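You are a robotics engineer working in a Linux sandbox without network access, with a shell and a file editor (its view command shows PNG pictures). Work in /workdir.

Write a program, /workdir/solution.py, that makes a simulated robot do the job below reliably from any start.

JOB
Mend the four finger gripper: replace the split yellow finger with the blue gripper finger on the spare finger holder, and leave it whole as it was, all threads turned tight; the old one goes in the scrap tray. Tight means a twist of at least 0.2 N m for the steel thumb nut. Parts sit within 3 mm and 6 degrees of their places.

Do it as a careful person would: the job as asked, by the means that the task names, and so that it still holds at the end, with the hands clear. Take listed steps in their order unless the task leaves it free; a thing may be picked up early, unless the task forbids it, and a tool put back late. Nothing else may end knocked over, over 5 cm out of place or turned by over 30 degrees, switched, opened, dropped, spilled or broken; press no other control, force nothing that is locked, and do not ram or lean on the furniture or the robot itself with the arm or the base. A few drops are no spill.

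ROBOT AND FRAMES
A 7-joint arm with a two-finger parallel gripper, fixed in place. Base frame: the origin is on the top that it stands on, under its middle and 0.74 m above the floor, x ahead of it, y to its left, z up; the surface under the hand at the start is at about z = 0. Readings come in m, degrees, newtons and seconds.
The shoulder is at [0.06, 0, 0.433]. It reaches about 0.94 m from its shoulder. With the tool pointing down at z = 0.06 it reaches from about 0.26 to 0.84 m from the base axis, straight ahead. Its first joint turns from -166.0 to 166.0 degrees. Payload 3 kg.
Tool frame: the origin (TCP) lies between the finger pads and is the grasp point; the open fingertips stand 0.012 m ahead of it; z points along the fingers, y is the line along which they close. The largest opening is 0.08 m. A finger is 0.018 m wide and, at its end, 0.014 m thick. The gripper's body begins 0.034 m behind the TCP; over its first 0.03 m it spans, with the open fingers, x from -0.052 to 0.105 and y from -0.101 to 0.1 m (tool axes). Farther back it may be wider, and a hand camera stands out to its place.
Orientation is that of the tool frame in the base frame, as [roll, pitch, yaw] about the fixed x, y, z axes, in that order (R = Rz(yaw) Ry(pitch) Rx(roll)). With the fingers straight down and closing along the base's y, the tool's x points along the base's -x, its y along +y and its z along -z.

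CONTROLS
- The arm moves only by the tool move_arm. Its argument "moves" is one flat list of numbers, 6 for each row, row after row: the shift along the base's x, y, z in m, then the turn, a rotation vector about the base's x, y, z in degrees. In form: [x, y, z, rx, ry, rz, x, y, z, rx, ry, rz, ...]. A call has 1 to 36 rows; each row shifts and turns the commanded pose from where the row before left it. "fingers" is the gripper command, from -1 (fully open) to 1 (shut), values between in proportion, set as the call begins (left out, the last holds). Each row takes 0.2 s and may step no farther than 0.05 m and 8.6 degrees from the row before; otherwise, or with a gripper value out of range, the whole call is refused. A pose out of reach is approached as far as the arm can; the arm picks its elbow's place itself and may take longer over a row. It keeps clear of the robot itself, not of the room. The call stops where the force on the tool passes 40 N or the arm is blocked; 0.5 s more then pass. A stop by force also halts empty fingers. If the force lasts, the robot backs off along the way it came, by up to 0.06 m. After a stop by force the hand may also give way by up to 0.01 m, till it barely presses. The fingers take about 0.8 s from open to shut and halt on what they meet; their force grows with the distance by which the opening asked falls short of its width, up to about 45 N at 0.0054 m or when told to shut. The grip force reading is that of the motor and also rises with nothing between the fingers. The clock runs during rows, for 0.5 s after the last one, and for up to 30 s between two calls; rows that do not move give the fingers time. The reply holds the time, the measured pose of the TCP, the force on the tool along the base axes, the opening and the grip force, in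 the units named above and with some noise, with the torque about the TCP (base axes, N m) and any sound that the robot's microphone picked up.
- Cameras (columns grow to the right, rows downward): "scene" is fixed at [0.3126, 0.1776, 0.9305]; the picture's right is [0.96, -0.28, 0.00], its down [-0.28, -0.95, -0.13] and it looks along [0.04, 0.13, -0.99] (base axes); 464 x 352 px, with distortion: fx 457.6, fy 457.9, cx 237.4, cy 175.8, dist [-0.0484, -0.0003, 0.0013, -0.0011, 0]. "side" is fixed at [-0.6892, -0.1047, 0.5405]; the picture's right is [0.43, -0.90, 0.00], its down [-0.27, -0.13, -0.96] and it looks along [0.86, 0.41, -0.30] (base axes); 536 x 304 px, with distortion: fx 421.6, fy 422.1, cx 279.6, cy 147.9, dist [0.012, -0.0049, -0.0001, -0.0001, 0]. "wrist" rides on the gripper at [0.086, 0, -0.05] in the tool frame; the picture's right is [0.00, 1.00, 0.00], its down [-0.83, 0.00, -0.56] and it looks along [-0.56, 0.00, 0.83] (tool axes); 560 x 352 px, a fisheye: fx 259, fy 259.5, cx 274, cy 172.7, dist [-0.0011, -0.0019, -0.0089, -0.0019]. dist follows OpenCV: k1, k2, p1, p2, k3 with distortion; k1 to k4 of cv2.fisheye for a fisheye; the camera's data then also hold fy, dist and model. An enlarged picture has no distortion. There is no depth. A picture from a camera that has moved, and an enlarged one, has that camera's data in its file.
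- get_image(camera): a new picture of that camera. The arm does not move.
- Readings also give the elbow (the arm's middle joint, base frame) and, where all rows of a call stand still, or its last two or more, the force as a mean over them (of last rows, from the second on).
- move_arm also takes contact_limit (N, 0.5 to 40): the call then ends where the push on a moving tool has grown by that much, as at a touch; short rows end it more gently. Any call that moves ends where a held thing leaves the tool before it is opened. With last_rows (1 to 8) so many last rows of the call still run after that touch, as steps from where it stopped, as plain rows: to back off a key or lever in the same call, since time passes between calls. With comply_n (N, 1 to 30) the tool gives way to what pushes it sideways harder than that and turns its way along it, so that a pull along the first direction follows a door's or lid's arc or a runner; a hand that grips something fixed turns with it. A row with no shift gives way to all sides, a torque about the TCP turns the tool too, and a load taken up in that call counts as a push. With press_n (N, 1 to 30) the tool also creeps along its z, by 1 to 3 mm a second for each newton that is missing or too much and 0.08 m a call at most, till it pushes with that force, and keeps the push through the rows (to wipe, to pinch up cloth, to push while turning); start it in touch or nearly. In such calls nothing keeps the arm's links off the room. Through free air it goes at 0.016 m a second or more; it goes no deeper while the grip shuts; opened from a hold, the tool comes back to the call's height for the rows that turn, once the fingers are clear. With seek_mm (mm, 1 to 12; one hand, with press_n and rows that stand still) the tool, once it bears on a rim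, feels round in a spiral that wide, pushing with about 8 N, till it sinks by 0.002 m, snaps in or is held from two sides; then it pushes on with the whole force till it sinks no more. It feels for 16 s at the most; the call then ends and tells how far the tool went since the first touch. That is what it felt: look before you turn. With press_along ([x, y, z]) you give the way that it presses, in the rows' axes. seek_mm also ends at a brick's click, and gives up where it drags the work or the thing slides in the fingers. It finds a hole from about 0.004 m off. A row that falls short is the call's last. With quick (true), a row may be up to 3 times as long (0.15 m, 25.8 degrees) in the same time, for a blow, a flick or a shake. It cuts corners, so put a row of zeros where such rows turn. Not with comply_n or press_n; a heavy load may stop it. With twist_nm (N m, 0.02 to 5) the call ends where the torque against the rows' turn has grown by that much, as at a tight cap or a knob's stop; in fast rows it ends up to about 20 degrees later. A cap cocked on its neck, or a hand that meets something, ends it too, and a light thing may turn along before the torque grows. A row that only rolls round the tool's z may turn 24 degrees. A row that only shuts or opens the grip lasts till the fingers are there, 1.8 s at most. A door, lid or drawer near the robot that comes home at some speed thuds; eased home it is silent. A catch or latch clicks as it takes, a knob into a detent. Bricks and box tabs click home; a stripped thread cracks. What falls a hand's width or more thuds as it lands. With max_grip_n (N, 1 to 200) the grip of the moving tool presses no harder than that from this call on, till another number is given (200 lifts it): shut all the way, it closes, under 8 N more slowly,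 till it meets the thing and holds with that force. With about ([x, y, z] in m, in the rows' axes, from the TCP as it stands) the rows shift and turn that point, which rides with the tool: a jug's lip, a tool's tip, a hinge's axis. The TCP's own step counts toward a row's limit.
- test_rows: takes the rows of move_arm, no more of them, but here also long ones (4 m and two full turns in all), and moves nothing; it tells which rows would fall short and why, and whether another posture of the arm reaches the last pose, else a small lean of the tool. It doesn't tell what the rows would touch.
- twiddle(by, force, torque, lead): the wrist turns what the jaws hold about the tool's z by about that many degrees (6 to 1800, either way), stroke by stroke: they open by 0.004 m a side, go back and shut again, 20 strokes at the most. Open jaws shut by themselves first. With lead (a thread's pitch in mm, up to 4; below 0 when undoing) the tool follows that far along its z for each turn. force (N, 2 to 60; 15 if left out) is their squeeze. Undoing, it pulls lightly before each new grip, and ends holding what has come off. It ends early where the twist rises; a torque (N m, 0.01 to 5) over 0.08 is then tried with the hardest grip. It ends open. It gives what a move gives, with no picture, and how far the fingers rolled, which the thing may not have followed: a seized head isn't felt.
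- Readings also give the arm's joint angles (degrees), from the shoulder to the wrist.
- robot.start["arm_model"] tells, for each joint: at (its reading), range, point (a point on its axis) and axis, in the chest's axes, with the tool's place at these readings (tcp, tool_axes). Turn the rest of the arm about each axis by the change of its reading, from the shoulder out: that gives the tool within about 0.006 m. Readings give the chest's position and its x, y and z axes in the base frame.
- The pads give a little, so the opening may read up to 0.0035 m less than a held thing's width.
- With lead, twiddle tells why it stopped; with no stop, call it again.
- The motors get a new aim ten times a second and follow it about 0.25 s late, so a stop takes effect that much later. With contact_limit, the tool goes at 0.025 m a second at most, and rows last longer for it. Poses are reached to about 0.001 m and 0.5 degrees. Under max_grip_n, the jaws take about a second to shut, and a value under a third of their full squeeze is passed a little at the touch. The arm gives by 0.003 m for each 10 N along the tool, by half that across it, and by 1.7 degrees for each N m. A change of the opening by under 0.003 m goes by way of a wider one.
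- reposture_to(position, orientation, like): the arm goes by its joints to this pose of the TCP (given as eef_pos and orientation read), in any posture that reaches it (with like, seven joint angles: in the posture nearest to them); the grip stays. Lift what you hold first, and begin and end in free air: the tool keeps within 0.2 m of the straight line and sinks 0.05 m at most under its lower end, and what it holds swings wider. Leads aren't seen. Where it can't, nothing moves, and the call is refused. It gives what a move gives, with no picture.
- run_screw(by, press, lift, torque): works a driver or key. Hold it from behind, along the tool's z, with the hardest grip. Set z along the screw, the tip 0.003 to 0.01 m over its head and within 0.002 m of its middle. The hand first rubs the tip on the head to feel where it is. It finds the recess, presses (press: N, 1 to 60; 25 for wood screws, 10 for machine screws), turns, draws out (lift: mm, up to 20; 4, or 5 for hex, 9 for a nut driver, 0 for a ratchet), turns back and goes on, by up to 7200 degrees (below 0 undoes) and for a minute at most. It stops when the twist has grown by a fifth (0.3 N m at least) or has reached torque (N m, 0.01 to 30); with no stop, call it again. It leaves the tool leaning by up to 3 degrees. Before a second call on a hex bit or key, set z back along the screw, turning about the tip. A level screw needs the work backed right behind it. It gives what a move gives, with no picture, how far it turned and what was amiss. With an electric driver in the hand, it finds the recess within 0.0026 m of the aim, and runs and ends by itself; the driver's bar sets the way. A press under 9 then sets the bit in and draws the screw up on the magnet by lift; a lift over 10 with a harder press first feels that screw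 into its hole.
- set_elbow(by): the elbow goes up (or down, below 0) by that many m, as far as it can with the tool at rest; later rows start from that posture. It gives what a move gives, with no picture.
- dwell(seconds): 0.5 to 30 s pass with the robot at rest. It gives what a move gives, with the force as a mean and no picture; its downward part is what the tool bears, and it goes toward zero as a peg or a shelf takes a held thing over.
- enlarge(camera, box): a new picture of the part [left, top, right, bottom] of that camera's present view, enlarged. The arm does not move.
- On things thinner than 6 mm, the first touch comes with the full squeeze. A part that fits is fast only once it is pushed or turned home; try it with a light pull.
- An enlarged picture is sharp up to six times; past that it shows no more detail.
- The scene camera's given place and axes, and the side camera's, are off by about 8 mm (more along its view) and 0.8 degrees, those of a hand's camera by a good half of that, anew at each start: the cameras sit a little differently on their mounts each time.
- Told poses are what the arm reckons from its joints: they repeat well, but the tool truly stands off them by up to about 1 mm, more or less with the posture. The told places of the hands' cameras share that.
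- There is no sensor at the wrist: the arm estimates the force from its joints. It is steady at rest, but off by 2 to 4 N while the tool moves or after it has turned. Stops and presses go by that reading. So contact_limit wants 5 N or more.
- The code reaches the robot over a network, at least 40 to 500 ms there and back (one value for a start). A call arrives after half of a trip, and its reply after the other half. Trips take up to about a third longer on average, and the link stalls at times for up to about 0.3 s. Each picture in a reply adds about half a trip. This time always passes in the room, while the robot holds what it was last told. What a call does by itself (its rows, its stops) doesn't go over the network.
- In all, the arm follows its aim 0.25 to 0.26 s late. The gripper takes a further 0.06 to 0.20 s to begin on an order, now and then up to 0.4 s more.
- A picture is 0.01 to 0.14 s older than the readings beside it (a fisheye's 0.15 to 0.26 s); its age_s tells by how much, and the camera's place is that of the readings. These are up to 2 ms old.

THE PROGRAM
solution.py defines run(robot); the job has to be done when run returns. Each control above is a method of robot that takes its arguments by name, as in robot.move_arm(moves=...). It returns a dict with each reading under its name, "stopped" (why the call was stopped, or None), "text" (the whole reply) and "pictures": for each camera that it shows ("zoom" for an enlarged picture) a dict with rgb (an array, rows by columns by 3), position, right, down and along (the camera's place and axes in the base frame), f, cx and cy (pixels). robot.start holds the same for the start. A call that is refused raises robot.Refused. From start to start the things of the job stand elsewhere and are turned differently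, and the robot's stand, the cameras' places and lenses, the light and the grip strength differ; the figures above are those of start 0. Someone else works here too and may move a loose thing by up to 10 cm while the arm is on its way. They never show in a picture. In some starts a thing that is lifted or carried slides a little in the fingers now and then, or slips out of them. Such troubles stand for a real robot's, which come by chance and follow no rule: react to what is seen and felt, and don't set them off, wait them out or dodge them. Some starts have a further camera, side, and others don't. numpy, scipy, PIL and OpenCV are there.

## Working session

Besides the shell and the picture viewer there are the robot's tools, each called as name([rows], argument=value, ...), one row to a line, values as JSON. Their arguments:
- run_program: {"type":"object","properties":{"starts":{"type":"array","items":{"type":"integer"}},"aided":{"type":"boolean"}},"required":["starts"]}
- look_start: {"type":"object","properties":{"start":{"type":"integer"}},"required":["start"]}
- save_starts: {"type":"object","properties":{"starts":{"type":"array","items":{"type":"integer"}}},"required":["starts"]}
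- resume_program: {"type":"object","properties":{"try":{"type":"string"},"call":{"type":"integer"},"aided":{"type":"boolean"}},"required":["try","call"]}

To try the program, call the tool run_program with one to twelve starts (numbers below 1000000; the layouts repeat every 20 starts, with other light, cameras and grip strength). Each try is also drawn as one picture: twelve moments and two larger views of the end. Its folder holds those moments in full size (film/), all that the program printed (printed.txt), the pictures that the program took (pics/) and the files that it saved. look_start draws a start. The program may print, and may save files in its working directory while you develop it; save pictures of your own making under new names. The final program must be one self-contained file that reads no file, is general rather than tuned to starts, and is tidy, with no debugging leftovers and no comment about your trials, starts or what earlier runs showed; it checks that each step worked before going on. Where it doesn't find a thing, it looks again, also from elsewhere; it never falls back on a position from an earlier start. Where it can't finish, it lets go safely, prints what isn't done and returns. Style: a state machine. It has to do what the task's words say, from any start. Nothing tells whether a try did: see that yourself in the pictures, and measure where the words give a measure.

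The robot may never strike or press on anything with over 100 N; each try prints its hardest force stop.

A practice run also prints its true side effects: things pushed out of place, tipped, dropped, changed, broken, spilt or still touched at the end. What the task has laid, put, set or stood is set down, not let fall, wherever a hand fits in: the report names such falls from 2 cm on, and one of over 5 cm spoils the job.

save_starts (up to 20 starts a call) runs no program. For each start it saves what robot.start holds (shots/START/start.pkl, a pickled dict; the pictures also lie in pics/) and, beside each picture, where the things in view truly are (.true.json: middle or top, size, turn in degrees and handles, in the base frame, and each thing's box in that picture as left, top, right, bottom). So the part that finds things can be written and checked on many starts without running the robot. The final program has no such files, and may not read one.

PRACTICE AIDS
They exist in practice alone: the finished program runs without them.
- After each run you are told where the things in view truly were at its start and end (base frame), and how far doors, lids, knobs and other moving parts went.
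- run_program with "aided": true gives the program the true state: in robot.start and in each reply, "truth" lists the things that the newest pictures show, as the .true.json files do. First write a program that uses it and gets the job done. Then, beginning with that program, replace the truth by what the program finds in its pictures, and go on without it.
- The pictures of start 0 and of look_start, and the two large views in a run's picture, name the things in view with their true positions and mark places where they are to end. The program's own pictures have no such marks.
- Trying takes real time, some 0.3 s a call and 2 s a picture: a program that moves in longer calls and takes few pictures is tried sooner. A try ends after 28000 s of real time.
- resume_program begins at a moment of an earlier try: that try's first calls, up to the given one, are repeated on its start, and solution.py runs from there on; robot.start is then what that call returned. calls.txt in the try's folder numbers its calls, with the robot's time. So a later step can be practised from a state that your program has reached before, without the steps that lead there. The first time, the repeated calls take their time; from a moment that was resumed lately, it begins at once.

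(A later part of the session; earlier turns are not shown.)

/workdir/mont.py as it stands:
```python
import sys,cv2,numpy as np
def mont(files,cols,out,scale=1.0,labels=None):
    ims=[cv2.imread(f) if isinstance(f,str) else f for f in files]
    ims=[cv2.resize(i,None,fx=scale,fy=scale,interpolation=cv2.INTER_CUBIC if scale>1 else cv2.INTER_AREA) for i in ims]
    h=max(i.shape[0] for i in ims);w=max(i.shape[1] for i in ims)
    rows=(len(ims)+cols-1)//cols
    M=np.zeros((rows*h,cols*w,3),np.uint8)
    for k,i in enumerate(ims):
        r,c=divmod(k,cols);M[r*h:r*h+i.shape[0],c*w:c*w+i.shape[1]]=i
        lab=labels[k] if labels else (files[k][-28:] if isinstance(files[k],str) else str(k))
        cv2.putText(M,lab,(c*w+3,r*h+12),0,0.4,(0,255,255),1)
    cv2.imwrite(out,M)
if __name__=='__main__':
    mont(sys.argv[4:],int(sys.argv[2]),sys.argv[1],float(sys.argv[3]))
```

```bash
cd /workdir && cat src/80_job.py; cat dev/shim.py
```

```text
# ---------------------------------------------------------------- the job

THREAD = 0.0075                     # length over which a nut runs on its stud
LEAD = 0.00125 * 2 * SWEEP / 360    # how far it runs in one stroke
STEP = 0.005                        # how far a part slides in its guides between two looks
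NUDGES = [(0, 0), (0, 0.0008), (0, -0.0008), (0.0008, 0), (-0.0008, 0), (0, 0), *circle(0.0014, count=8), *circle(0.0023, count=12)]
WIND_UP = 0.5                       # degrees by which the wrist gives under a twist of 0.3 N m


class Job:
    """The state machine. Each state is a method that returns the next one."""

    def __init__(self, robot):
        self.arm = Arm(robot)
        self.pilot = Pilot(self.arm, robot.start)
        self.eyes = Eyes(self.arm, self.pilot)
        self.tray = Part("scrap tray", SCRAP_TRAY, lost=True)
        self.planner = Planner(self.pilot, self.eyes, self.tray)
        self.parts, self.views = [], []     # the gripper's parts in the order of assembly; wide views not yet out of date
        self.scrap = self.due = self.part = self.width = self.target = None
        self.setbacks = 0
        self.shaken = self.inspected = False    # since the last inspection: something has fallen; nothing has been touched

    def run(self, state):
        while state:
            try:
                state = state()
            except (Trouble, self.arm.robot.Refused) as trouble:
                print(f"{state.__name__}: {trouble}")
                if isinstance(trouble, Slipped):
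                    self.forget_held()
                    self.shaken = True
                self.setbacks += 1
                state = None if state == self.give_up else self.recover if self.setbacks < 25 else self.give_up

    def done(self, part):
        if part.lost or part is self.pilot.held:
            return False
        if part is self.scrap:
            inside = apply(inverse(self.tray.place) @ part.place, part.shape.vertices)
            return (np.abs(inside[:, :2]) < (0.074, 0.054)).all() and inside[:, 2].min() < 0.01
        return part.seated and (part.tight or part.kind is not THUMB_NUT)

    def blinded(self):
        """The plate, when it is held, covers the camera's view."""
        return self.pilot.held is not None and self.pilot.held.kind is RETAINER

    def forget_held(self):
        if part := self.pilot.held:
            part.place, part.lost, self.pilot.held = self.arm.tool @ self.pilot.grasp, True, None

    def landings(self, part, tool, grasp, width):
        """Cost and pose of the places where the part could go next, and the state that puts it there."""
        if part is self.scrap:
            yield from ((cost, place, self.set_down) for cost, place in self.planner.in_tray(part, tool, grasp, width))
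        elif part is self.due:
            yield from ((cost, place, self.insert) for cost, place in self.planner.on_seat(part, tool, grasp, width))
        yield from ((cost + 3, place, self.set_down) for cost, place in self.planner.on_table(part, tool, grasp, width))

    def headroom(self, part, place):
        """How far the part has to rise from this place to be free."""
        over_seat = apart(place, part.seat) < 0.015 and place[2, 3] > 0.05
        return max(0.015, part.seat[2, 3] + part.kind.entry + 0.012 - place[2, 3]) if over_seat else 0.015

    # States

    def survey(self):
        """Finds the gripper, the leaflet behind it and the bare table."""
        self.pilot.fixtures, self.pilot.parts, self.pilot.leaflet = [(STAND, SAME)], [], None
        base, split, view = self.eyes.find_base()
        self.views = self.eyes.map_bench(base, view)
        near, far = sorted(STUDS, key=lambda stud: np.linalg.norm(apply(base, (*stud, 0))[:2] - SHOULDER))
        self.scrap = Part("split yellow finger", YELLOW_FINGER, 0, slot_pose(split))
        spare = Part("spare blue finger", BLUE_FINGER, 0, slot_pose(split), lost=True)
        parts = [self.scrap, spare, *(Part("blue finger", BLUE_FINGER, 0, slot_pose(slot)) for slot in SLOTS if slot != split),
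                 Part("retainer plate", RETAINER, 1, pose((0, 0, PLATE_Z))),
                 Part("far spacer", RED_SPACER, 2, pose((*far, SPACER_Z))), Part("near spacer", RED_SPACER, 2, pose((*near, SPACER_Z))),
                 Part("near thumb nut", THUMB_NUT, 3, pose((*near, NUT_Z)), threaded=True),
                 Part("far thumb nut", THUMB_NUT, 3, pose((*far, NUT_Z)), threaded=True)]
        group = [(BODY, SAME)] + [(part.shape, part.seat) for part in parts if part is not spare]
        self.pilot.fixtures = [(STAND, SAME)] + [(shape, base @ place) for shape, place in group]
        self.eyes.calibrate(base, group)
        base = self.eyes.base
        for part in parts:
            part.seat = base @ part.seat
            part.place = None if part.lost else part.seat.copy()
        self.pilot.fixtures = [(STAND, SAME), (BODY, base)] + [(STUD, base @ pose((*stud, 0))) for stud in STUDS]
        self.parts, self.pilot.parts = parts, [self.tray, *parts]
        return self.choose

    def choose(self):
        """Decides what comes next: the lowest part that is not in order, or first whatever holds it down."""
        if any(part.lost for part in self.pilot.parts) and not self.blinded():
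            return self.search
        self.views = []
        if self.planner.kept is None:
            self.planner.keep_room_for(next(part for part in self.parts if part.kind is RETAINER))
        self.due = next((part for part in self.parts if not self.done(part)), None)
        if self.pilot.held:
            return self.carry
        if self.shaken or self.due is None:
            return self.finish if self.inspected and not self.shaken else self.inspect
        self.inspected = False
        covered = self.due.mounted or self.due is not self.scrap
        self.part = next((part for part in self.parts[::-1] if covered and part.layer > self.due.layer and part.mounted), self.due)
        self.part.tries += 1
        return self.reach if self.part.tries < 14 else self.give_up

    def search(self):
        """Looks for a lost part, first where it was and then all round."""
        part = next(part for part in self.pilot.parts if part.lost)
        centre = (self.eyes.base if part.place is None else part.place)[:3, 3]
        tour = [(centre, 0), (centre, 60), *((apply(self.eyes.base, (*offset, 0)), 0) for offset in circle(0.2, count=6))]
        tried = []
        for stop in [*self.views, *tour]:
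            view = stop if isinstance(stop, View) else self.eyes.overview(*stop)
            points = [part.shape.middle(part.seat)] * bool(part.mounted) + self.eyes.sightings(view, part)[:3]
            for point in points:
                if sum(np.linalg.norm(point - other) < 0.02 for other in tried) < 2:
                    tried.append(point)
                    if self.eyes.examine(part, point):
                        return self.choose
        print(f"The {part.name} is nowhere to be found.")
        return self.give_up

    def reach(self):
        """Takes the open jaws round the part, by a grip from which it can also be put where it has to go."""
        part, planner, choices = self.part, self.planner, []
        to_turn_over = tilt_of(part.place) > 30 and part is not self.scrap
        for cost, tool, width in islice(planner.grips(part, to_turn_over), 24 if to_turn_over else 5):
            grasp = inverse(tool) @ part.place
            lifted = planner.above(tool, (part, grasp), self.headroom(part, part.place))
            hover, here = planner.above(tool, None, 0.05), [*planner.sweep(part, tool), lifted]
            for rank, (extra, place, _) in enumerate(islice(self.landings(part, tool, grasp, width), 3)):
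                put = place @ inverse(grasp)
                top = max(lifted[2, 3], planner.above(put, (part, grasp), self.headroom(part, place))[2, 3])
                there = [*arc(at_height(tool, top), at_height(put, top), 0), *planner.sweep(part, put)]
                choices.append((cost + extra, hover, here + there, grasp, width))
                if rank == 0:
                    choices.append((cost + extra + 1.5, hover, here, grasp, width))
        *_, grasp, self.width = self.pilot.go(choices)
        self.arm.spread(self.width + SLACK)
        if not (self.eyes.watch(self.arm.look()) and self.eyes.confirm(part)):
            return self.choose
        tool = self.gripping(part, grasp)
        self.arm.follow([at_height(tool, self.arm.tool[2, 3]), raised(tool, 0.032)])
        if not self.arm.feel(tool[2, 3], 0.003):
            part.lost = True
            raise Trouble(f"the jaws met something on their way round the {part.name}")
        if part.kind is THUMB_NUT and part.mounted and part is self.due and not part.tight:
            return self.tighten
        return self.loosen if part.threaded else self.lift

    def gripping(self, part, grasp):
        """The tool's pose for the grip on the part as it is now seen, with the jaws' closing line level."""
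        tool, hover = part.place @ inverse(grasp), self.arm.aim
        turn = 0 if part.round and abs(part.place[2, 2]) > 0.8 else wrap(heading(tool[:3, 1]) - heading(hover[:3, 1]))
        return pose(tool[:3, 3] - hover[:3, 3]) @ spun(hover, turn)

    def stroke(self, middle, way):
        """Turns the nut by one stroke, anticlockwise for way 1."""
        self.arm.move(spun(middle, -way * SWEEP), wait=1, fingers=1 - (self.width + 0.009) / 0.04)
        self.arm.move(spun(middle, way * SWEEP), wait=1, fingers=1.0, max_grip_n=self.part.kind.squeeze)
        if abs(self.arm.opening - self.width) > 0.004:
            self.part.lost = True
            raise Trouble(f"the {self.part.name} is not between the jaws")

    def follows_pull(self):
        """Whether the gripped nut follows a light pull. If it doesn't, the hand lets up again."""
        start, z = self.arm.aim, self.arm.tool[2, 3]
        self.arm.move(raised(start, 0.0025), raised(start, 0.0025))
        if self.arm.tool[2, 3] - z > 0.0015:
            return True
        self.arm.move(start)
        return False

    def loosen(self):
        """Undoes a nut until it comes off the end of its stud."""
        nut, middle = self.part, self.arm.aim
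        nut.tight, left = False, nut.seat[2, 3] + THREAD - nut.place[2, 3]
        for rise in np.arange(1, 70) * LEAD:
            self.stroke(raised(middle, min(rise, left)), 1)
            if rise > left - 0.0005 and self.follows_pull():
                nut.threaded, nut.place = False, at_height(nut.place, nut.place[2, 3] + self.arm.tool[2, 3] - middle[2, 3])
                return self.lift
        nut.lost = True
        raise Trouble(f"the {nut.name} does not come loose")

    def lift(self):
        """Grips the part and draws it straight up until it is free."""
        part, arm = self.part, self.arm
        arm.shut(part.kind.squeeze)
        if abs(arm.opening - self.width) > 0.004:
            part.lost = True
            raise Trouble(f"the {part.name} is not between the jaws")
        gripped, seated = arm.tool, part.seated
        self.pilot.held, self.pilot.grasp = part, inverse(gripped) @ part.place
        top = part.place[2, 3] + self.headroom(part, part.place)
        if part.kind is RETAINER and part.mounted:
            freed = self.slide(at_height(levelled(part.place), part.seat[2, 3]), top - part.seat[2, 3], 2 * STEP)
        else:
            freed = arm.feel(gripped[2, 3] + top - part.place[2, 3], 0.004, limit=10)
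        if not freed:
            arm.feel(gripped[2, 3], 0.002)
            part.threaded = part.kind is THUMB_NUT and part.mounted
            self.forget_held()
            raise Trouble(f"the {part.name} does not come free")
        if part.kind is RETAINER and seated:
            self.pilot.grasp = self.eyes.locate_in_hand(self.eyes.look_at_hand())
            offset = apply(gripped @ self.pilot.grasp @ inverse(part.seat), gripped[:3, 3]) - gripped[:3, 3]
            part.seat[:2, 3] += np.clip(offset[:2] / 2, -0.0007, 0.0007)
        return self.carry

    def carry(self):
        """Takes the held part over its next place, and checks that all is as expected there."""
        part, arm, pilot, choices = self.pilot.held, self.arm, self.pilot, []
        for cost, place, state in islice(self.landings(part, arm.tool, pilot.grasp, self.width), 12):
            put = place @ inverse(pilot.grasp)
            choices.append((cost, self.planner.above(put, pilot.load, self.headroom(part, place) + 0.005), self.planner.sweep(part, put), place, state))
        *_, self.target, state = pilot.go(choices)
        if abs(arm.opening - self.width) > 0.005:
            raise Slipped(f"the {part.name} is no longer between the jaws")
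        if state == self.set_down and not self.blinded():
            if not self.eyes.watch(arm.look()) or part is self.scrap and not self.eyes.confirm(self.tray):
                return self.choose
        return state

    def set_down(self):
        """Lowers the held part until the table or the tray takes it."""
        part, arm = self.pilot.held, self.arm
        self.pilot.grasp = self.eyes.locate_in_hand(self.eyes.look_at_hand())
        put = self.target @ inverse(self.pilot.grasp)
        hovers = part is not self.scrap and (part.shape.bottom(self.target) > 0.001 or tilt_of(self.target) > 2)
        arm.follow([at_height(put, arm.tool[2, 3]), raised(put, 0.03)])
        if arm.feel(put[2, 3] + 0.004, 0.003) and arm.feel(put[2, 3] - 0.006 * (not hovers), 0.001) and not hovers:
            raise Trouble(f"nothing takes the weight of the {part.name}")
        if arm.tool[2, 3] > put[2, 3] + 0.005:
            raise Trouble(f"something is in the way of the {part.name}")
        part.place, part.lost = self.target, hovers
        return self.release

    def slide(self, line, end, step):
        """Moves the held part, kept level, up or down to the height `end` over the pose `line`. True if it gets there.

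        Where the part catches, it backs off and tries again a little to the side. The plate turns in the jaws
        before a catch can be felt, so it is looked at after each step.
        """
        part, arm, pilot = self.pilot.held, self.arm, self.pilot
        way, nudges = np.sign(step), list(NUDGES)
        height, caught_at = self.extreme(line, 1), None
        while nudges and way * (end - height) > 0:
            put = line @ inverse(pilot.grasp)
            if way < 0 and self.planner.tightness(part, put, self.width, part) is None:
                return False
            put = pose(line[:3, :2] @ nudges[0]) @ put
            shift, turn = difference(arm.aim, raised(put, height))
            if np.linalg.norm(shift) > 0.0003 or np.linalg.norm(turn) > 0.15:
                arm.move(at_height(arm.aim, put[2, 3] + height), raised(put, height), contact_limit=15)
            free = arm.feel(put[2, 3] + height + step, abs(step) / 4 + 1e-6, 6 if way < 0 else 10)
            turned = part.kind is RETAINER and self.eyes.moved_in_hand()
            if not turned and (free or way * (arm.tool[2, 3] - put[2, 3] - end) > 0):
                height += step
                if height > part.kind.entry + 0.001:
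                    arm.trim()
                if caught_at is not None and way * (height - caught_at) > 0.003:
                    line, nudges, caught_at = pose(line[:3, :2] @ nudges[0]) @ line, list(NUDGES), None
            else:
                caught_at, nudges = self.extreme(line, -way), nudges[1:]
                height = caught_at - way * 0.002
        return bool(nudges)

    def extreme(self, line, way):
        """By how much the held part's highest (way 1) or lowest point is higher than at the pose `line`."""
        now, there = (way * apply(place, self.pilot.held.shape.vertices)[:, 2] for place in (self.arm.tool @ self.pilot.grasp, line))
        return way * (now.max() - there.max())

    def insert(self):
        """Lowers the held part to its seat, or a nut to the start of its thread."""
        part, arm = self.pilot.held, self.arm
        view = self.eyes.look_at_hand(part.seat)
        self.pilot.grasp = self.eyes.locate_in_hand(view)
        line = self.target if self.blinded() else pose(self.eyes.seat_offset(view)) @ self.target
        put, rest = line @ inverse(self.pilot.grasp), THREAD * (part.kind is THUMB_NUT)
        arm.follow([at_height(put, arm.tool[2, 3]), raised(put, part.kind.entry + 0.012)])
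        if not self.slide(line, rest + 0.0028, -STEP):
            raise Trouble(f"the {part.name} does not go in")
        arm.feel(arm.tool[2, 3] - 0.006, 0.001)
        if abs(self.extreme(self.target, -1) - rest) > 0.003:
            raise Trouble(f"the {part.name} does not come to rest on its seat")
        part.place = raised(self.target, rest)
        return self.tighten if part.kind is THUMB_NUT else self.release

    def tighten(self):
        """Runs a nut down its stud, and on until it twice withstands a twist that is more than enough."""
        nut, arm = self.part, self.arm
        middle, left, firm = arm.aim, nut.place[2, 3] - nut.seat[2, 3], 0
        if self.pilot.held:
            arm.move(spun(middle, -SWEEP))
        self.pilot.held = None
        for count in range(1, 55):
            drop = min(count * LEAD, left)
            self.stroke(raised(middle, -drop), -1)
            nut.threaded = True
            if count == 3 and self.follows_pull():
                nut.threaded, self.pilot.held, self.pilot.grasp = False, nut, inverse(middle) @ nut.place
                raise Trouble(f"the {nut.name} does not take to its thread")
            if drop > left - 0.001:
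                twisted = arm.tool
                arm.spread(self.width + 0.009)
                firm = firm + 1 if difference(arm.tool, twisted)[1][2] > WIND_UP else 0
                if firm == 2:
                    nut.place, nut.tight = nut.seat.copy(), True
                    return self.release
        nut.lost = True
        raise Trouble(f"the {nut.name} does not get tight")

    def release(self):
        """Lets go, rises and looks whether the part stands as it should."""
        part, arm = self.part, self.arm
        self.pilot.held = None
        arm.spread(self.width + SLACK)
        if not arm.feel(arm.tool[2, 3] + 0.03, 0.004, limit=8):
            raise Trouble("the hand is caught")
        arm.follow([self.planner.above(arm.tool, None, 0.03)])
        if not part.lost:
            self.eyes.confirm(part)
        return self.choose

    def recover(self):
        """Backs straight out after a setback."""
        arm = self.arm
        if not self.pilot.held:
            arm.spread(max(arm.opening, (self.width or 0) + SLACK))
        arm.feel(max(arm.tool[2, 3] + 0.01, 0.21), 0.004, limit=12)
        return self.choose if self.parts else self.survey

    def inspect(self):
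        """Looks over the gripper from two sides, and into the tray."""
        views = []
        for _ in range(2):
            self.pilot.go_to_see(apply(self.eyes.base, (0, 0, 0.1)), 0.22, (10, 30), views)
            views.append(self.arm.look())
            self.eyes.watch(views[-1])
        for part in self.parts:
            if part.mounted and not part.round:
                self.eyes.confirm(part, views)
        if self.due is None and not self.scrap.lost:
            self.pilot.go_to_see(self.scrap.shape.middle(self.scrap.place), 0.26, (10, 30), thing=self.scrap)
            self.eyes.confirm(self.tray)
            self.eyes.confirm(self.scrap)
        self.shaken, self.inspected = False, True
        return self.choose

    def finish(self):
        self.arm.follow([at_height(self.arm.tool, max(self.arm.tool[2, 3], 0.28))])
        print("Done: the spare finger is in, both nuts are tight and the split finger is in the scrap tray.")

    def give_up(self):
        """Puts down what is held, clears the hand and tells what is left."""
        arm, left = self.arm, [part.name for part in self.parts if not self.done(part)]
        print("Not done:", ", ".join(left) if left else "the last inspection" if self.parts else "the whole job")
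        self.due = None
        if self.pilot.held:
            with suppress(Trouble):
                self.carry()
            with suppress(Trouble):
                arm.feel(0.0, 0.002)
            arm.spread(self.width + SLACK)
        arm.feel(max(arm.tool[2, 3] + 0.01, 0.28), 0.004, limit=12)


def run(robot):
    job = Job(robot)
    job.run(job.survey)


# ======== development shim
import pickle, time, base64, traceback, sys
np.set_printoptions(precision=4,suppress=True,linewidth=200)
class Proxy:
    def __init__(s,r): s.__dict__.update(r=r,n=0,t=0,last=None,pic=0,truth={},log=open('moves.txt','w'))
    def __getattr__(s,k):
        a=getattr(s.r,k)
        if k in('start','Refused'): return a
        def f(**kw):
            r=a(**kw); s.__dict__['n']+=1
            for t in r.get('truth') or []: pass
            if r.get('truth'): s.__dict__['truth']=r['truth']
            if 't' in r and 'eef_pos' in r:
                s.__dict__['t']=r['t']; s.__dict__['last']=r
                snd=[x for x in r['text'].split('\n') if 'sound' in x or 'hear' in x or 'micro' in x]
                print(s.n,r['t'],k,len(kw.get('moves',[]))//6,{a:b for a,b in kw.items() if a not in('moves','like')},r['eef_pos'],r['orientation'],'F',r['wrist_force'],'T',r['ft_torque'],'op',r['opening'],r['grasp_force'],'j',r['joint angles'],(r['stopped'] or '')[:70],snd or '',file=s.log,flush=True)
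                if snd: print('   sound',s.n,snd)
            return r
        return f
def mm(x): return np.round(np.asarray(x)*1000,1)
def show(P): return '%s yaw %.1f tilt %.1f'%(mm(P[:3,3]),heading(P[:3,0]),tilt_of(P))
PX=None; SAVE=[]
_look=Arm.look
def look(self,*a,**k):
    v=_look(self,*a,**k); v.tool=self.tool; v.n=PX.n; v.opening=self.opening
    if KEEP: pickle.dump(dict(v.__dict__,screens=None),open('v%04d.pkl'%PX.n,'wb'))
    return v
Arm.look=look
_fit=fit
def fit(parts,place,views,doubt,screens=(),camera_doubt=(0,0)):
    P,q=_fit(parts,place,views,doubt,screens,camera_doubt); who=sys._getframe(1).f_code.co_name
    if who!='recognise':
        c=parts[0][1][:3,3] if who=='locate_in_hand' else np.zeros(3)
        quiet=who=='locate_in_hand' and sys._getframe(3).f_code.co_name=='slide' and q>0.7 and np.linalg.norm(apply(P,c)-c)<0.001
        print('   fit',who,[v.n for v in views],'q %.2f'%q,mm(apply(P,c)-apply(place,c)),np.round(difference(place,P)[1],1),file=PX.log if quiet else sys.stdout)
    return P,q
_rec=Eyes.recognise
def rec(self,part,point,views):
    q,P=_rec(self,part,point,views); print('   recognise',part.name,[v.n for v in views],mm(point),'%.2f'%q,P is not None and show(P)); return q,P
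Eyes.recognise=rec
_rep=Arm.reposture
def rep(self,goal,j):
    r=_rep(self,goal,j); print('   reposture',j.round(),r); return r
Arm.reposture=rep
_feel=Arm.feel
def feel(self,z,stride,limit=6.0):
    r=_feel(self,z,stride,limit)
    if not r: print('   touch',PX.n,'at',mm(self.tool[:3,3]),'for',mm(z),sys._getframe(1).f_code.co_name)
    return r
Arm.feel=feel
def snapshot(job,name):
    def enc(o):
        if isinstance(o,Shape): return ('G',next(k for k,v in globals().items() if v is o))
        if isinstance(o,Kind): return ('G',next(k for k,v in globals().items() if v is o))
        if isinstance(o,(list,tuple)): return ('L' if isinstance(o,list) else 'T',[enc(x) for x in o])
        if isinstance(o,Proxy): return ('R',)
        if isinstance(o,View): return ('V',None)
        if isinstance(o,TableMap): return ('M',o.base,o.votes.astype(np.float16))
        if isinstance(o,(Job,Arm,Pilot,Eyes,Planner,Part,Kinematics)):
            if id(o) in seen: return ('S',id(o))
            seen.add(id(o)); return ('O',type(o).__name__,id(o),{k:enc(v) for k,v in o.__dict__.items() if k!='views'})
        if isinstance(o,dict) and 'rgb' in o: return ('V',dict(o,rgb=np.zeros(o['rgb'].shape[:2]+(1,),bool)))
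        return ('V',o)
    seen=set(); import zlib; open('s%04d_%s.snap'%(PX.n,name),'wb').write(zlib.compress(pickle.dumps(enc(job))))
def restore(data):
    import zlib; made={}
    def dec(e):
        k=e[0]
        if k=='G': return globals()[e[1]]
        if k in'LT': return (list if k=='L' else tuple)(dec(x) for x in e[1])
        if k=='R': return PX
        if k=='V': return e[1]
        if k=='M': m=TableMap(e[1]); m.votes=e[2].astype(float); return m
        if k=='S': return made[e[1]]
        o=object.__new__(globals()[e[1]]); made[e[2]]=o
        for a,b in e[3].items(): o.__dict__[a]=dec(b)
        return o
    j=dec(pickle.loads(zlib.decompress(data))); j.views=[]; return j
class Halt(Exception): pass
def traced(name):
    f=getattr(Job,name)
    def g(self):
        snapshot(self,name)
        p=self.part
        if name not in('choose',): print('[%d t%.0f cpu%.0f] %s %s'%(PX.n,PX.t,time.process_time(),name,(p.name if p and name not in('search','inspect','finish') else '')), ('-> '+show(self.target)) if name in('set_down','insert') else '')
        if HALT(self,name): raise Halt()
        return f(self)
    g.__name__=name; setattr(Job,name,g)
for n in 'survey choose search reach loosen lift carry set_down insert tighten release recover inspect finish give_up'.split(): traced(n)
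def run(robot):
    global PX
    PX=Proxy(robot)
    try:
        if SNAP:
            job=restore(base64.b64decode(SNAP)); job.setbacks=0; PX.__dict__['n']=SNAP_N; PATCH(job); job.run(getattr(job,SNAP_STATE))
        else:
            job=Job(PX); job.run(job.survey)
    except Halt: print('halted')
    except Exception: traceback.print_exc(file=sys.stdout)
KEEP=True; SNAP=None
HALT=lambda job,name: False
PATCH=lambda job: None
```

```bash
cd /workdir && cat dry.py t21.py; cat dev/ov.py; cat d1.txt d2.txt | cut -c1-300
```

```text
exec(open('dev/ov.py').read())
import traceback
class Fake:
    class Refused(Exception): pass
    def __init__(s,st):
        s.start=st; s.k=Kinematics(st); s.q=np.array(st['joint angles'],float)[None]; s.T=s.k.forward(s.q)[0][0]; s.op=0.08; s.n=0; s.job=None; s.worst=99; s.reps=0; s.mingap=9
    def reply(s,stop=None):
        T=s.k.forward(s.q)[0][0]; s.n+=1
        return dict(eef_pos=T[:3,3],orientation=Rotation.from_matrix(T[:3,:3]).as_euler('xyz',degrees=True),opening=s.op,wrist_force=[0,0,0],ft_torque=[0,0,0],stopped=stop,**{'joint angles':s.q[0]})
    def move_arm(s,moves,fingers=None,contact_limit=None,twist_nm=None,**kw):
        if fingers is not None: s.op=s.job.width if fingers==1 else 0.04*(1-fingers)
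        for r in np.reshape(moves,(-1,6)):
            assert np.linalg.norm(r[:3])<=0.05 and np.linalg.norm(r[3:])<=8.6,r
            N=pose(s.T[:3,3]+r[:3],r[3:])@pose(-s.T[:3,3])@s.T; p=s.job.pilot.held
            if p and contact_limit and r[2]<0:
                P=N@s.job.pilot.grasp
                floor=(p.seat[2,3]+THREAD*(p.kind is THUMB_NUT)) if apart(P,p.seat)<0.01 else P[2,3]-p.shape.bottom(P)+TRAY_FLOOR*(p is s.job.scrap)
                if P[2,3]<floor-0.0005: return s.reply('as was asked')
            s.T=N
            if np.abs(r).max()>0:
                q,_=s.k.solve(s.q,s.T,3); s.q=np.clip(q,s.k.low-[0,0,0,14,0,0,0],s.k.high); s.worst=min(s.worst,s.k.margin(s.q)[0])
        return s.reply()
    def dwell(s,seconds): return s.reply()
    def reposture_to(s,position,orientation,like):
        s.q=np.array(like)[None]; s.T=s.k.forward(s.q)[0][0]; s.reps+=1
        if V: print('   reposture',np.round(like))
        return s.reply()
def world(s):
    st=L(f'shots/{s}/start.pkl'); th=truth(s); B=true_base(s); R=Fake(st); job=Job(R); R.job=job; e=job.eyes; job.arm.note(R.reply()); job.arm.aim=job.arm.tool
    sp=[(k[1],t['yaw']) for k,t in th.items() if k[0]=='blue gripper finger' and k[1][2]<0.06][0]; tr=[(k[1],t['yaw']) for k,t in th.items() if k[0]=='mend scrap'][0]
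    lf=[(k[1],t['yaw']) for k,t in th.items() if k[0]=='gripper leaflet']
    LF=yawed(lf[0][1]+180,(*lf[0][0][:2],0))@pose((0,0.0965,0)) if lf else B@pose((0,-0.13,0))
    SP=yawed(sp[1],(*sp[0][:2],0)); TR=yawed(tr[1],(*tr[0][:2],0))
    def map_bench(base,view):
        e.map=TableMap(B); P=e.map.points; Q=apply(inverse(B),P); ok=(Q[...,1]<0.225)&(apply(inverse(LF),P)[...,1]>0)&~((P[...,0]<0.165)&(np.abs(P[...,1])<0.24))
        for T,x,y in((B,.1,.03),(B,.06,.06),(SP,.02,.02),(TR,.08,.06),(B@pose((-.24,.1,0)),.035,.035)): ok&=~(np.abs(apply(inverse(T),P)[...,:2])<(x,y)).all(-1)
        e.map.votes=ok*2.; job.pilot.leaflet=LF; return []
    def cal(base,g): e.base=B
    e.find_base=lambda:(e.overview(B[:3,3]) or B,SLOTS[1],None); e.map_bench=map_bench; e.calibrate=cal; job.arm.look=lambda *a:None
    e.watch=lambda v:True; e.confirm=lambda p:True; e.locate_in_hand=lambda v:job.pilot.grasp; e.seat_offset=lambda v:np.zeros(3)
    job.survey(); job.tray.place,job.tray.lost=TR,False; job.parts[1].place,job.parts[1].lost=SP,False
    def search():
        p=next(p for p in job.parts if p.lost); t=tilt_of(p.place); p.lost=False
        if t<30: P=levelled(p.place)
        else: P=pose(turn=unit(np.cross(p.place[:3,2],UP))*(t-90))@p.place; P[:3,3]=p.place[:3,3]
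        p.place=raised(P,-p.shape.bottom(P)); return job.choose
    job.search=search
    def loosen():
        m=job.arm.aim; [job.stroke(m,1) for _ in range(3)]; job.arm.move(raised(m,THREAD)); job.part.threaded=False; job.part.place=raised(job.part.place,THREAD); return job.lift
    def tighten():
        m=job.arm.aim; [job.stroke(m,-1) for _ in range(3)]; job.part.tight=True; job.part.place=job.part.seat; return job.release
    job.loosen,job.tighten=loosen,tighten; e.confirm=lambda p,v=None:True; job.arm.look=lambda *a:View(job.arm.wrist_picture,job.arm.tool@job.arm.mount)
    return job,R,B
def drive(job,R,B):
    state=job.choose; picks=0; bad=[]
    while state:
        name=state.__name__; t=time.time()
        try: state=state()
        except Trouble as tr:
            bad.append((name,job.part.name,str(tr))); state=job.recover if len(bad)<3 else None
        picks+=name=='lift'
        if V and name in('reach','carry'):
            T=inverse(B)@job.arm.tool; print('%-6s %-20s uv %s yaw %4.0f lean %3.0f  j %s %.1fs'%(name,job.part.name,np.round(T[:3,3],3),heading(T[:3,0]),np.degrees(np.arcsin(T[2,0])),job.arm.joints.round(),time.time()-t))
    return picks,bad
if __name__=='__main__':
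    S=[int(a) for a in sys.argv[1:]] or range(20); V=len(S)==1
    for s in S:
        t=time.time(); job,R,B=world(s); picks,bad=drive(job,R,B); print(s,'picks',picks,'reps',R.reps,'margin %.0f'%R.worst,'cpu %.0f'%(time.time()-t),bad,flush=True)
exec(open('dry.py').read().split("if __name__")[0]); V=False
job,R,B=world(int(sys.argv[1])); p=job.pilot
go=Pilot.go
def dbg(self,choices):
    try: return go(self,choices)
    except Trouble:
        print('FAIL',job.part.name,'held',self.held and self.held.name,'at',self.arm.joints.round(),len(choices))
        for c in choices[:10]:
            T=inverse(B)@c[1]; J=self.model.postures(c[1]); e=self.ease(J,[c[1],c[1],*c[2]]); way=self.route(self.arm.tool,c[1],self.load)
            print('  %.2f'%c[0],T[:3,3].round(3),'yaw %.0f lean %.0f'%(heading(T[:3,0]),np.degrees(np.arcsin(T[2,0]))),len(J),len(J) and (e.max().round(),J[e.argmax()].round()),'direct',self.ease(self.arm.joints[None],[self.arm.tool,*way]).round(),way[0][2,3].round(3),'top',self.lifted(self.arm.joints) is not None)
        raise
Pilot.go=dbg
drive(job,R,B)
import pickle,glob,sys,time,json
from mont import mont
for f in sorted(glob.glob('src/*.py')): exec(open(f).read())
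np.set_printoptions(precision=4,suppress=True,linewidth=200)
L=lambda f:pickle.load(open(f,'rb'))
def truth(s):
    th={}
    for f in sorted(glob.glob(f'shots/{s%20}/pics/*.true.json')):
        for t in json.load(open(f))['things']:
            th[(t['name'],tuple(t.get('centre',t.get('top'))))]=t
    return th
def true_base(s): return yawed(45,[np.array(k[1]) for k in truth(s) if k[0]=='retainer plate'][0]*[1,1,0])
def draw(v,things,screens=(),k=2,wire=(),crop=None):
    im=cv2.resize(np.ascontiguousarray(v.rgb[...,::-1]),None,fx=k,fy=k,interpolation=cv2.INTER_CUBIC)
    if things:
        P,T=visible_edges(v,things,screens)
        for p in v.project(P): cv2.circle(im,tuple(int(x) for x in np.round(((p+0.5)*k-0.5)*8)),8,(255,0,255),-1,cv2.LINE_AA,3)
    for sh,pl in wire:
        for c in sh.corners:
            h=cv2.convexHull(np.round((v.project(apply(pl,c))+0.5)*k).astype(np.int32)); cv2.polylines(im,[h],True,(0,255,255),1,cv2.LINE_AA)
    if crop:
        c=((v.project(P).min(0)+v.project(P).max(0))/2*k).astype(int); x,y=np.clip(c-crop//2,0,np.maximum(np.array(im.shape[1::-1])-crop,0)); im=im[y:y+crop,x:x+crop]
    return im
def classes(m):
    im=np.zeros(m['table'].shape+(3,),np.uint8)
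    for n,c in dict(table=(60,140,60),blue=(255,100,0),red=(0,0,255),yellow=(0,220,255),plain=(140,140,140)).items(): im[m[n]]=c
    return im
def LV(f):
    v=object.__new__(View); v.__dict__.update(L(f)); v.screens=jaws(v.tool,v.opening); return v
def SN(path):
    src=open('dev/shim.py').read(); g=globals(); g['PX']=None
    exec(src[src.index('def restore'):src.index('class Halt')],g)
    return restore(open(sorted(glob.glob(path+'*.snap'))[-1],'rb').read())
Done: the spare finger is in, both nuts are tight and the split finger is in the scrap tray.
1 picks 12 reps 27 margin 7 cpu 36 []
Done: the spare finger is in, both nuts are tight and the split finger is in the scrap tray.
2 picks 12 reps 12 margin 7 cpu 31 []
Done: the spare finger is in, both nuts are tight and the split finger is in the scrap tray.
3 picks 12 reps 21 margin 6 cpu 32 []
Done: the spare finger is in, both nuts are tight and the split finger is in the scrap tray.
4 picks 12 reps 21 margin 8 cpu 33 []
Done: the spare finger is in, both nuts are tight and the split finger is in the scrap tray.
5 picks 12 reps 21 margin 6 cpu 30 []
Done: the spare finger is in, both nuts are tight and the split finger is in the scrap tray.
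6 picks 12 reps 6 margin 1 cpu 27 []
Done: the spare finger is in, both nuts are tight and the split finger is in the scrap tray.
7 picks 12 reps 15 margin 10 cpu 33 []
Done: the spare finger is in, both nuts are tight and the split finger is in the scrap tray.
8 picks 12 reps 9 margin 7 cpu 29 []
Done: the spare finger is in, both nuts are tight and the split finger is in the scrap tray.
9 picks 12 reps 3 margin 0 cpu 28 []
Done: the spare finger is in, both nuts are tight and the split finger is in the scrap tray.
10 picks 12 reps 18 margin 5 cpu 32 []
Done: the spare finger is in, both nuts are tight and the split finger is in the scrap tray.
11 picks 12 reps 27 margin 7 cpu 37 []
Done: the spare finger is in, both nuts are tight and the split finger is in the scrap tray.
12 picks 12 reps 30 margin 7 cpu 38 []
13 picks 2 reps 3 margin 0 cpu 54 [('carry', 'near thumb nut', 'the arm has no way to get there'), ('carry', 'near thumb nut', 'the arm has no way to get there'), ('carry', 'near thumb nut', 'the arm has no way to get there')]
Done: the spare finger is in, both nuts are tight and the split finger is in the scrap tray.
14 picks 12 reps 12 margin 8 cpu 28 []
Done: the spare finger is in, both nuts are tight and the split finger is in the scrap tray.
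15 picks 12 reps 6 margin 9 cpu 27 []
Done: the spare finger is in, both nuts are tight and the split finger is in the scrap tray.
16 picks 12 reps 6 margin 0 cpu 24 []
Done: the spare finger is in, both nuts are tight and the split finger is in the scrap tray.
17 picks 12 reps 9 margin 12 cpu 29 []
Not done: near thumb nut, far thumb nut
18 picks 22 reps 15 margin 6 cpu 47 []
Done: the spare finger is in, both nuts are tight and the split finger is in the scrap tray.
19 picks 12 reps 12 margin 6 cpu 37 []
0 picks 10 reps 18 margin 0 cpu 60 [('carry', 'near thumb nut', 'the arm has no way to get there'), ('reach', 'near thumb nut', 'the arm has no way to get there'), ('reach', 'near thumb nut', 'the arm has no way to get there')]
```

```bash
cd /workdir && export OMP_NUM_THREADS=1 OPENBLAS_NUM_THREADS=1; (python3 t21.py 13 2>&1 | head -16 > o1.txt; python3 dry.py 13 >> o1.txt 2>&1 ) & (python3 dry.py 18 > o2.txt 2>&1; python3 dry.py 0 >> o2.txt 2>&1); wait; cat o1.txt o2.txt | cut -c1-170
```

```text
FAIL near thumb nut held near thumb nut at [118.  25. -51. 157. 117.  15.  91.] 12
  6.20 [ 0.14  -0.08   0.137] yaw 60 lean 14 69 (np.float64(11.0), array([-94., -45., 131., 123.,  76.,  45.,  57.])) direct [8.] 0.197 top False
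  5.99 [ 0.14  -0.08   0.137] yaw -60 lean 14 86 (np.float64(1.0), array([ -8.,  41.,  44., 125., -77.,  37., -71.])) direct [-2.] 0.197 top False
  6.36 [ 0.16  -0.08   0.137] yaw 60 lean 14 66 (np.float64(15.0), array([-90., -52., 125., 119.,  81.,  52.,  58.])) direct [8.] 0.197 top False
  5.70 [ 0.16  -0.08   0.137] yaw -60 lean 14 102 (np.float64(-0.0), array([ -72.,  -69.,  116.,  121.,   80.,   44., -169.])) direct [-1.] 0.197 top False
  6.47 [ 0.12  -0.08   0.137] yaw 90 lean 14 82 (np.float64(12.0), array([ 95.,  55., -61., 123.,  78.,  62.,  29.])) direct [8.] 0.197 top False
  5.99 [0.2   0.1   0.137] yaw 0 lean 14 52 (np.float64(14.0), array([  74.,   38.,  -15.,  121.,   29.,   11., -190.])) direct [-1.] 0.197 top False
  6.02 [ 0.14  -0.08   0.137] yaw 90 lean 14 84 (np.float64(17.0), array([-87., -57., 119., 119.,  78.,  63.,  30.])) direct [8.] 0.197 top False
  6.63 [ 0.12  -0.06   0.137] yaw 90 lean 14 84 (np.float64(11.0), array([ 97.,  54., -61., 124.,  79.,  61.,  30.])) direct [8.] 0.197 top False
  6.12 [ 0.16  -0.08   0.137] yaw 90 lean 14 77 (np.float64(21.0), array([ 93.,  61., -62., 115.,  80.,  67.,  32.])) direct [8.] 0.197 top False
  6.28 [ 0.16  -0.08   0.137] yaw -90 lean 14 82 (np.float64(6.0), array([ -68.,  -82.,  108.,  117.,   81.,   60., -135.])) direct [-3.] 0.197 top False
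FAIL near thumb nut held near thumb nut at [ 53.  -3.   8. 173.  48.  -4. 119.] 12
  5.89 [ 0.12  -0.08   0.136] yaw 87 lean 14 83 (np.float64(12.0), array([-86., -53., 120., 123.,  78.,  60.,  31.])) direct [-99.] 0.196 top False
  5.71 [ 0.14  -0.08   0.136] yaw 87 lean 14 74 (np.float64(16.0), array([-87., -56., 120., 119.,  79.,  62.,  33.])) direct [-99.] 0.196 top False
  5.80 [ 0.16  -0.08   0.136] yaw 87 lean 14 81 (np.float64(21.0), array([ 92.,  60., -61., 115.,  80.,  65.,  35.])) direct [-99.] 0.196 top False
  6.59 [ 0.14  -0.08   0.136] yaw 117 lean 14 97 (np.float64(22.0), array([-84., -67., 113., 115.,  78.,  74.,   7.])) direct [-99.] 0.196 top False
reach  far thumb nut        uv [ 0.068 -0.     0.108] yaw -180 lean  14  j [ 58.  30. -11. 131.  11.  33.  -7.] 1.0s
carry  far thumb nut        uv [ 0.16  -0.02   0.137] yaw -150 lean  14  j [ 55.  35. -10. 114.  -1.  43. -28.] 0.4s
   reposture [ 56.  17. -12. 114.   5.  44. -27.]
   reposture [110. -13. -44. 150. 108. -16.  89.]
   reposture [111.  18. -45. 157. 116.   8.  88.]
reach  near thumb nut       uv [-0.068 -0.     0.107] yaw    0 lean  14  j [110.  33. -43. 153. 127.  19.  83.] 2.8s
carry  near thumb nut       uv [-0.068 -0.     0.144] yaw    0 lean  14  j [118.  25. -51. 157. 117.  15.  91.] 17.3s
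carry  near thumb nut       uv [-0.07   0.     0.207] yaw   29 lean  12  j [ 53.  -3.   8. 173.  48.  -4. 119.] 15.0s
carry  near thumb nut       uv [-0.068 -0.     0.217] yaw   28 lean  12  j [ 32.  -7.  29. 173.  50.  -1. 119.] 16.8s
13 picks 2 reps 3 margin 0 cpu 54 [('carry', 'near thumb nut', 'the arm has no way to get there'), ('carry', 'near thumb nut', 'the arm has no way to get there'), ('carry
reach  far thumb nut        uv [ 0.068 -0.     0.108] yaw -180 lean  14  j [ 61.  31. -13. 131.  14.  34.  -9.] 1.1s
carry  far thumb nut        uv [ 0.16  -0.02   0.137] yaw -150 lean  14  j [ 58.  36. -13. 114.   2.  43. -30.] 0.4s
   reposture [ 53.  11. -11. 119.  -0.  56. -30.]
   reposture [121. -34. -67. 158. 143.  22.  70.]
   reposture [130.  27. -63. 159. 139.  19.  71.]
reach  near thumb nut       uv [-0.068 -0.     0.107] yaw   -0 lean  24  j [123.  40. -52. 157. 146.  29.  72.] 4.2s
carry  near thumb nut       uv [ 0.1   -0.08   0.137] yaw   90 lean  24  j [ 84.  46. -53. 125.  75.  63.  24.] 1.2s
reach  near spacer          uv [-0.068 -0.     0.096] yaw   -0 lean  27  j [119.  40. -49. 156. 155.  30.  63.] 2.3s
carry  near spacer          uv [ 0.14  -0.06   0.135] yaw   90 lean  27  j [ 81.  48. -50. 117.  75.  65.  28.] 0.7s
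reach  far spacer           uv [ 0.068 -0.     0.095] yaw -180 lean  17  j [ 96.  47. -46. 125.  49.  50. -32.] 1.1s
carry  far spacer           uv [0.14  0.06  0.134] yaw -180 lean  17  j [ 96.  49. -47. 111.  44.  60. -22.] 0.3s
reach  retainer plate       uv [ 0.064 -0.     0.086] yaw -180 lean   7  j [ 96.  45. -42. 131.  59.  36. -39.] 1.0s
carry  retainer plate       uv [-0.016  0.16   0.157] yaw -180 lean   7  j [130.  29. -54. 144.  51.  36. -14.] 0.4s
reach  split yellow finger  uv [-0.02   0.024  0.145] yaw -180 lean  10  j [112.  28. -54. 149.  48.  34. -30.] 0.7s
carry  split yellow finger  uv [ 0.29  -0.021  0.198] yaw -180 lean  10  j [ 75.  57. -44.  80.  38.  69. -20.] 0.4s
reach  spare blue finger    uv [0.062 0.119 0.079] yaw  119 lean  10  j [105.  45. -40. 129.  73.  39.  22.] 1.0s
   reposture [109.   9. -63. 131.  56.  65.  36.]
   reposture [ 55. -17. -10. 152.   2.  57.   2.]
   reposture [ 62.   4. -12. 153.   3.  32.   2.]
carry  spare blue finger    uv [-0.02   0.024  0.198] yaw -180 lean  10  j [ 62.   4. -12. 153.   3.  32.   2.] 0.8s
reach  retainer plate       uv [-0.016  0.16   0.014] yaw -180 lean   7  j [ 68.  42.   2. 138.  13.   7.  11.] 1.0s
carry  retainer plate       uv [0.064 0.    0.219] yaw -180 lean   7  j [ 61.  11. -15. 140.   5.  37.  -3.] 0.4s
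reach  far spacer           uv [0.14  0.06  0.015] yaw -180 lean  17  j [ 59.  52.  -7. 106.  13.  39.  -2.] 1.0s
carry  far spacer           uv [0.068 0.    0.135] yaw -180 lean  17  j [ 59.  27. -12. 130.   9.  41.  -6.] 0.3s
reach  near spacer          uv [ 0.14  -0.06   0.015] yaw   90 lean  17  j [ 48.  50.  -9. 113.  55.  30.  36.] 0.8s
carry  near spacer          uv [-0.068 -0.     0.135] yaw    0 lean  17  j [ 82.  19. -24. 151. 147.   6.  49.] 0.5s
   reposture [ 80. -25. -31. 158. 140.  -4.  51.]
   reposture [-91. -23. 110. 127.  79.  70.  23.]
   reposture [-89. -55. 119. 124.  82.  71.  23.]
reach  near thumb nut       uv [ 0.1   -0.08   0.018] yaw   90 lean  24  j [-97. -67. 131. 116.  93.  67.  18.] 1.5s
carry  near thumb nut       uv [ 0.1   -0.08   0.137] yaw   90 lean  24  j [-89. -54. 119. 124.  81.  71.  23.] 1.0s
reach  near thumb nut       uv [ 0.1   -0.08   0.018] yaw   90 lean  24  j [-98. -67. 131. 116.  93.  67.  18.] 0.7s
carry  near thumb nut       uv [ 0.1   -0.08   0.137] yaw   90 lean  24  j [-89. -54. 119. 124.  81.  71.  23.] 1.1s
reach  near thumb nut       uv [ 0.1   -0.08   0.018] yaw   90 lean  24  j [-98. -66. 131. 116.  92.  66.  18.] 0.7s
carry  near thumb nut       uv [ 0.1   -0.08   0.137] yaw   90 lean  24  j [-89. -53. 119. 124.  81.  70.  23.] 1.0s
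reach  near thumb nut       uv [ 0.1   -0.08   0.018] yaw   90 lean  24  j [-98. -66. 132. 116.  92.  66.  18.] 0.7s
carry  near thumb nut       uv [ 0.1   -0.08   0.137] yaw   90 lean  24  j [-90. -53. 120. 124.  81.  70.  23.] 1.0s
reach  near thumb nut       uv [ 0.1   -0.08   0.018] yaw   90 lean  24  j [-99. -66. 132. 116.  92.  66.  18.] 0.7s
carry  near thumb nut       uv [ 0.1   -0.08   0.137] yaw   90 lean  24  j [-90. -52. 120. 124.  80.  69.  23.] 1.0s
   reposture [-89. -27. 109. 128.  83.  91.  23.]
   reposture [-91. -23. 110. 127.  79.  70.  23.]
   reposture [-89. -55. 119. 124.  82.  71.  23.]
reach  near thumb nut       uv [ 0.1   -0.08   0.018] yaw   90 lean  24  j [-97. -67. 131. 116.  93.  67.  18.] 1.1s
carry  near thumb nut       uv [ 0.1   -0.08   0.137] yaw   90 lean  24  j [-89. -54. 119. 124.  81.  71.  23.] 1.0s
reach  near thumb nut       uv [ 0.1   -0.08   0.018] yaw   90 lean  24  j [-98. -67. 131. 116.  93.  67.  18.] 0.7s
carry  near thumb nut       uv [ 0.1   -0.08   0.137] yaw   90 lean  24  j [-89. -54. 119. 124.  81.  71.  23.] 1.0s
reach  near thumb nut       uv [ 0.1   -0.08   0.018] yaw   90 lean  24  j [-98. -66. 131. 116.  92.  66.  18.] 0.7s
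carry  near thumb nut       uv [ 0.1   -0.08   0.137] yaw   90 lean  24  j [-89. -53. 119. 124.  81.  70.  23.] 1.0s
reach  near thumb nut       uv [ 0.1   -0.08   0.018] yaw   90 lean  24  j [-98. -66. 132. 116.  92.  66.  18.] 0.7s
carry  near thumb nut       uv [ 0.1   -0.08   0.137] yaw   90 lean  24  j [-90. -53. 120. 124.  81.  70.  23.] 1.0s
reach  near thumb nut       uv [ 0.1   -0.08   0.018] yaw   90 lean  24  j [-99. -66. 132. 116.  92.  66.  18.] 0.7s
carry  near thumb nut       uv [ 0.1   -0.08   0.137] yaw   90 lean  24  j [-90. -52. 120. 124.  80.  69.  23.] 1.1s
   reposture [-89. -27. 109. 128.  83.  91.  23.]
   reposture [-91. -23. 110. 127.  79.  70.  23.]
   reposture [-89. -55. 119. 124.  82.  71.  23.]
reach  near thumb nut       uv [ 0.1   -0.08   0.018] yaw   90 lean  24  j [-97. -67. 131. 116.  93.  67.  18.] 1.1s
carry  near thumb nut       uv [ 0.1   -0.08   0.137] yaw   90 lean  24  j [-89. -54. 119. 124.  81.  71.  23.] 1.0s
reach  near thumb nut       uv [ 0.1   -0.08   0.018] yaw   90 lean  24  j [-98. -67. 131. 116.  93.  67.  18.] 0.7s
carry  near thumb nut       uv [ 0.1   -0.08   0.137] yaw   90 lean  24  j [-89. -54. 119. 124.  81.  71.  23.] 1.0s
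Not done: near thumb nut, far thumb nut
18 picks 22 reps 15 margin 6 cpu 44 []
reach  far thumb nut        uv [ 0.068 -0.     0.107] yaw -180 lean  14  j [ 57.  26.  -4. 140.   8.  28.   1.] 1.0s
carry  far thumb nut        uv [ 0.28  -0.04   0.136] yaw -180 lean  14  j [52. 45. -6. 95.  6. 54. -2.] 0.4s
   reposture [43. 29.  1. 93. 17. 65. -2.]
   reposture [  24.  -33.   28.  165. -129.    9.  -60.]
   reposture [  -3.   11.   42.  162. -127.    7.  -60.]
reach  near thumb nut       uv [-0.068 -0.     0.107] yaw   -0 lean  14  j [  -2.   26.   40.  159. -135.   19.  -57.] 1.8s
carry  near thumb nut       uv [-0.068 -0.     0.144] yaw   -0 lean  14  j [  -7.   16.   45.  162. -128.   12.  -61.] 28.3s
   reposture [  22.  -26.   27.  167.  -68.    2. -122.]
   reposture [ 34. -16.  10. 158.  59.  17.  54.]
   reposture [ 29.  17.  14. 152.  63.   9.  55.]
carry  near thumb nut       uv [ 0.04  -0.1    0.137] yaw   60 lean  14  j [ 29.  17.  14. 152.  63.   9.  55.] 2.3s
   reposture [ 30. -15.  13. 158.  59.  16.  54.]
   reposture [   8.  -42.   36.  164. -123.  -16.  -49.]
   reposture [  -2.   15.   43.  161. -138.   12.  -48.]
reach  near spacer          uv [-0.068  0.     0.095] yaw   -0 lean  17  j [  -0.   29.   39.  159. -143.   23.  -49.] 3.4s
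carry  near spacer          uv [0.28  0.02  0.134] yaw    0 lean  17  j [   9.   51.   41.  111.  -76.   28. -122.] 0.6s
reach  far spacer           uv [0.068 0.    0.095] yaw  180 lean  17  j [ 16.  34.  30. 136. -30.  35.  27.] 1.4s
carry  far spacer           uv [ 0.32  -0.06   0.134] yaw  180 lean  17  j [ 24.  58.  28.  78. -26.  68.  13.] 0.4s
reach  retainer plate       uv [0.064 0.    0.086] yaw  180 lean   7  j [ 21.  32.  24. 142. -41.  20.  37.] 0.9s
carry  retainer plate       uv [0.124 0.14  0.157] yaw -180 lean   7  j [ 26.  32.  38. 128. -30.  36.  42.] 0.3s
reach  split yellow finger  uv [-0.02   0.024  0.145] yaw  180 lean  20  j [  6.  20.  46. 153. -20.  35.  26.] 0.9s
carry  split yellow finger  uv [ 0.163 -0.019  0.198] yaw -180 lean  20  j [  3.  36.  48. 118. -28.  61.  24.] 0.3s
   reposture [  5.  23.  51. 111. -34.  73.  26.]
   reposture [  37.  -12.  -13.  152. -136.  -23.   82.]
   reposture [  40.   17.  -16.  158. -138.   -7.   82.]
reach  spare blue finger    uv [-0.122 -0.09   0.079] yaw -144 lean  -0  j [  18.   28.    4.  154. -142.    3.   82.] 2.8s
   reposture [ 105.   -8.  -72.  137. -155.  -24.  108.]
   reposture [  92.  -26.  -37.  155.   -8.   58. -164.]
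   reposture [  81.   -3.  -23.  167.   -5.   16. -163.]
carry  spare blue finger    uv [-0.02   0.024  0.198] yaw   -0 lean  -0  j [  81.   -3.  -23.  167.   -5.   16. -163.] 1.6s
reach  retainer plate       uv [0.124 0.14  0.014] yaw  180 lean   7  j [ 91.  50. -19. 118.  45.  26. -10.] 1.1s
carry  retainer plate       uv [ 0.064 -0.     0.219] yaw  180 lean   7  j [104.   7. -50. 149.  12.  34.  -1.] 0.3s
reach  far spacer           uv [ 0.32  -0.06   0.015] yaw  180 lean  17  j [ 64.  74. -28.  67.  32.  64. -14.] 0.9s
carry  far spacer           uv [ 0.068 -0.     0.135] yaw  180 lean  17  j [ 92.  28. -36. 138.  31.  40. -15.] 0.3s
reach  near spacer          uv [0.28  0.02  0.015] yaw   22 lean  17  j [ 85.  65. -31.  99.  89.  25. 104.] 1.2s
   reposture [ 89.  25. -45. 115.  77.  49. 112.]
   reposture [114. -22. -35. 150. 151. -19.  66.]
   reposture [120.  22. -44. 158. 149.  10.  66.]
carry  near spacer          uv [-0.068 -0.     0.135] yaw   -0 lean  17  j [120.  22. -44. 158. 149.  10.  66.] 1.0s
reach  near thumb nut       uv [-0.068 -0.     0.155] yaw   -0 lean  17  j [122.  16. -47. 159. 149.   5.  64.] 0.2s
reach  near thumb nut       uv [-0.068 -0.     0.21 ] yaw   -0 lean  17  j [163.   4. -96. 158. 160.  -7.  43.] 0.2s
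0 picks 10 reps 18 margin 0 cpu 53 [('carry', 'near thumb nut', 'the arm has no way to get there'), ('reach', 'near thumb nut', 'the arm has no way to get there'), ('reac
```

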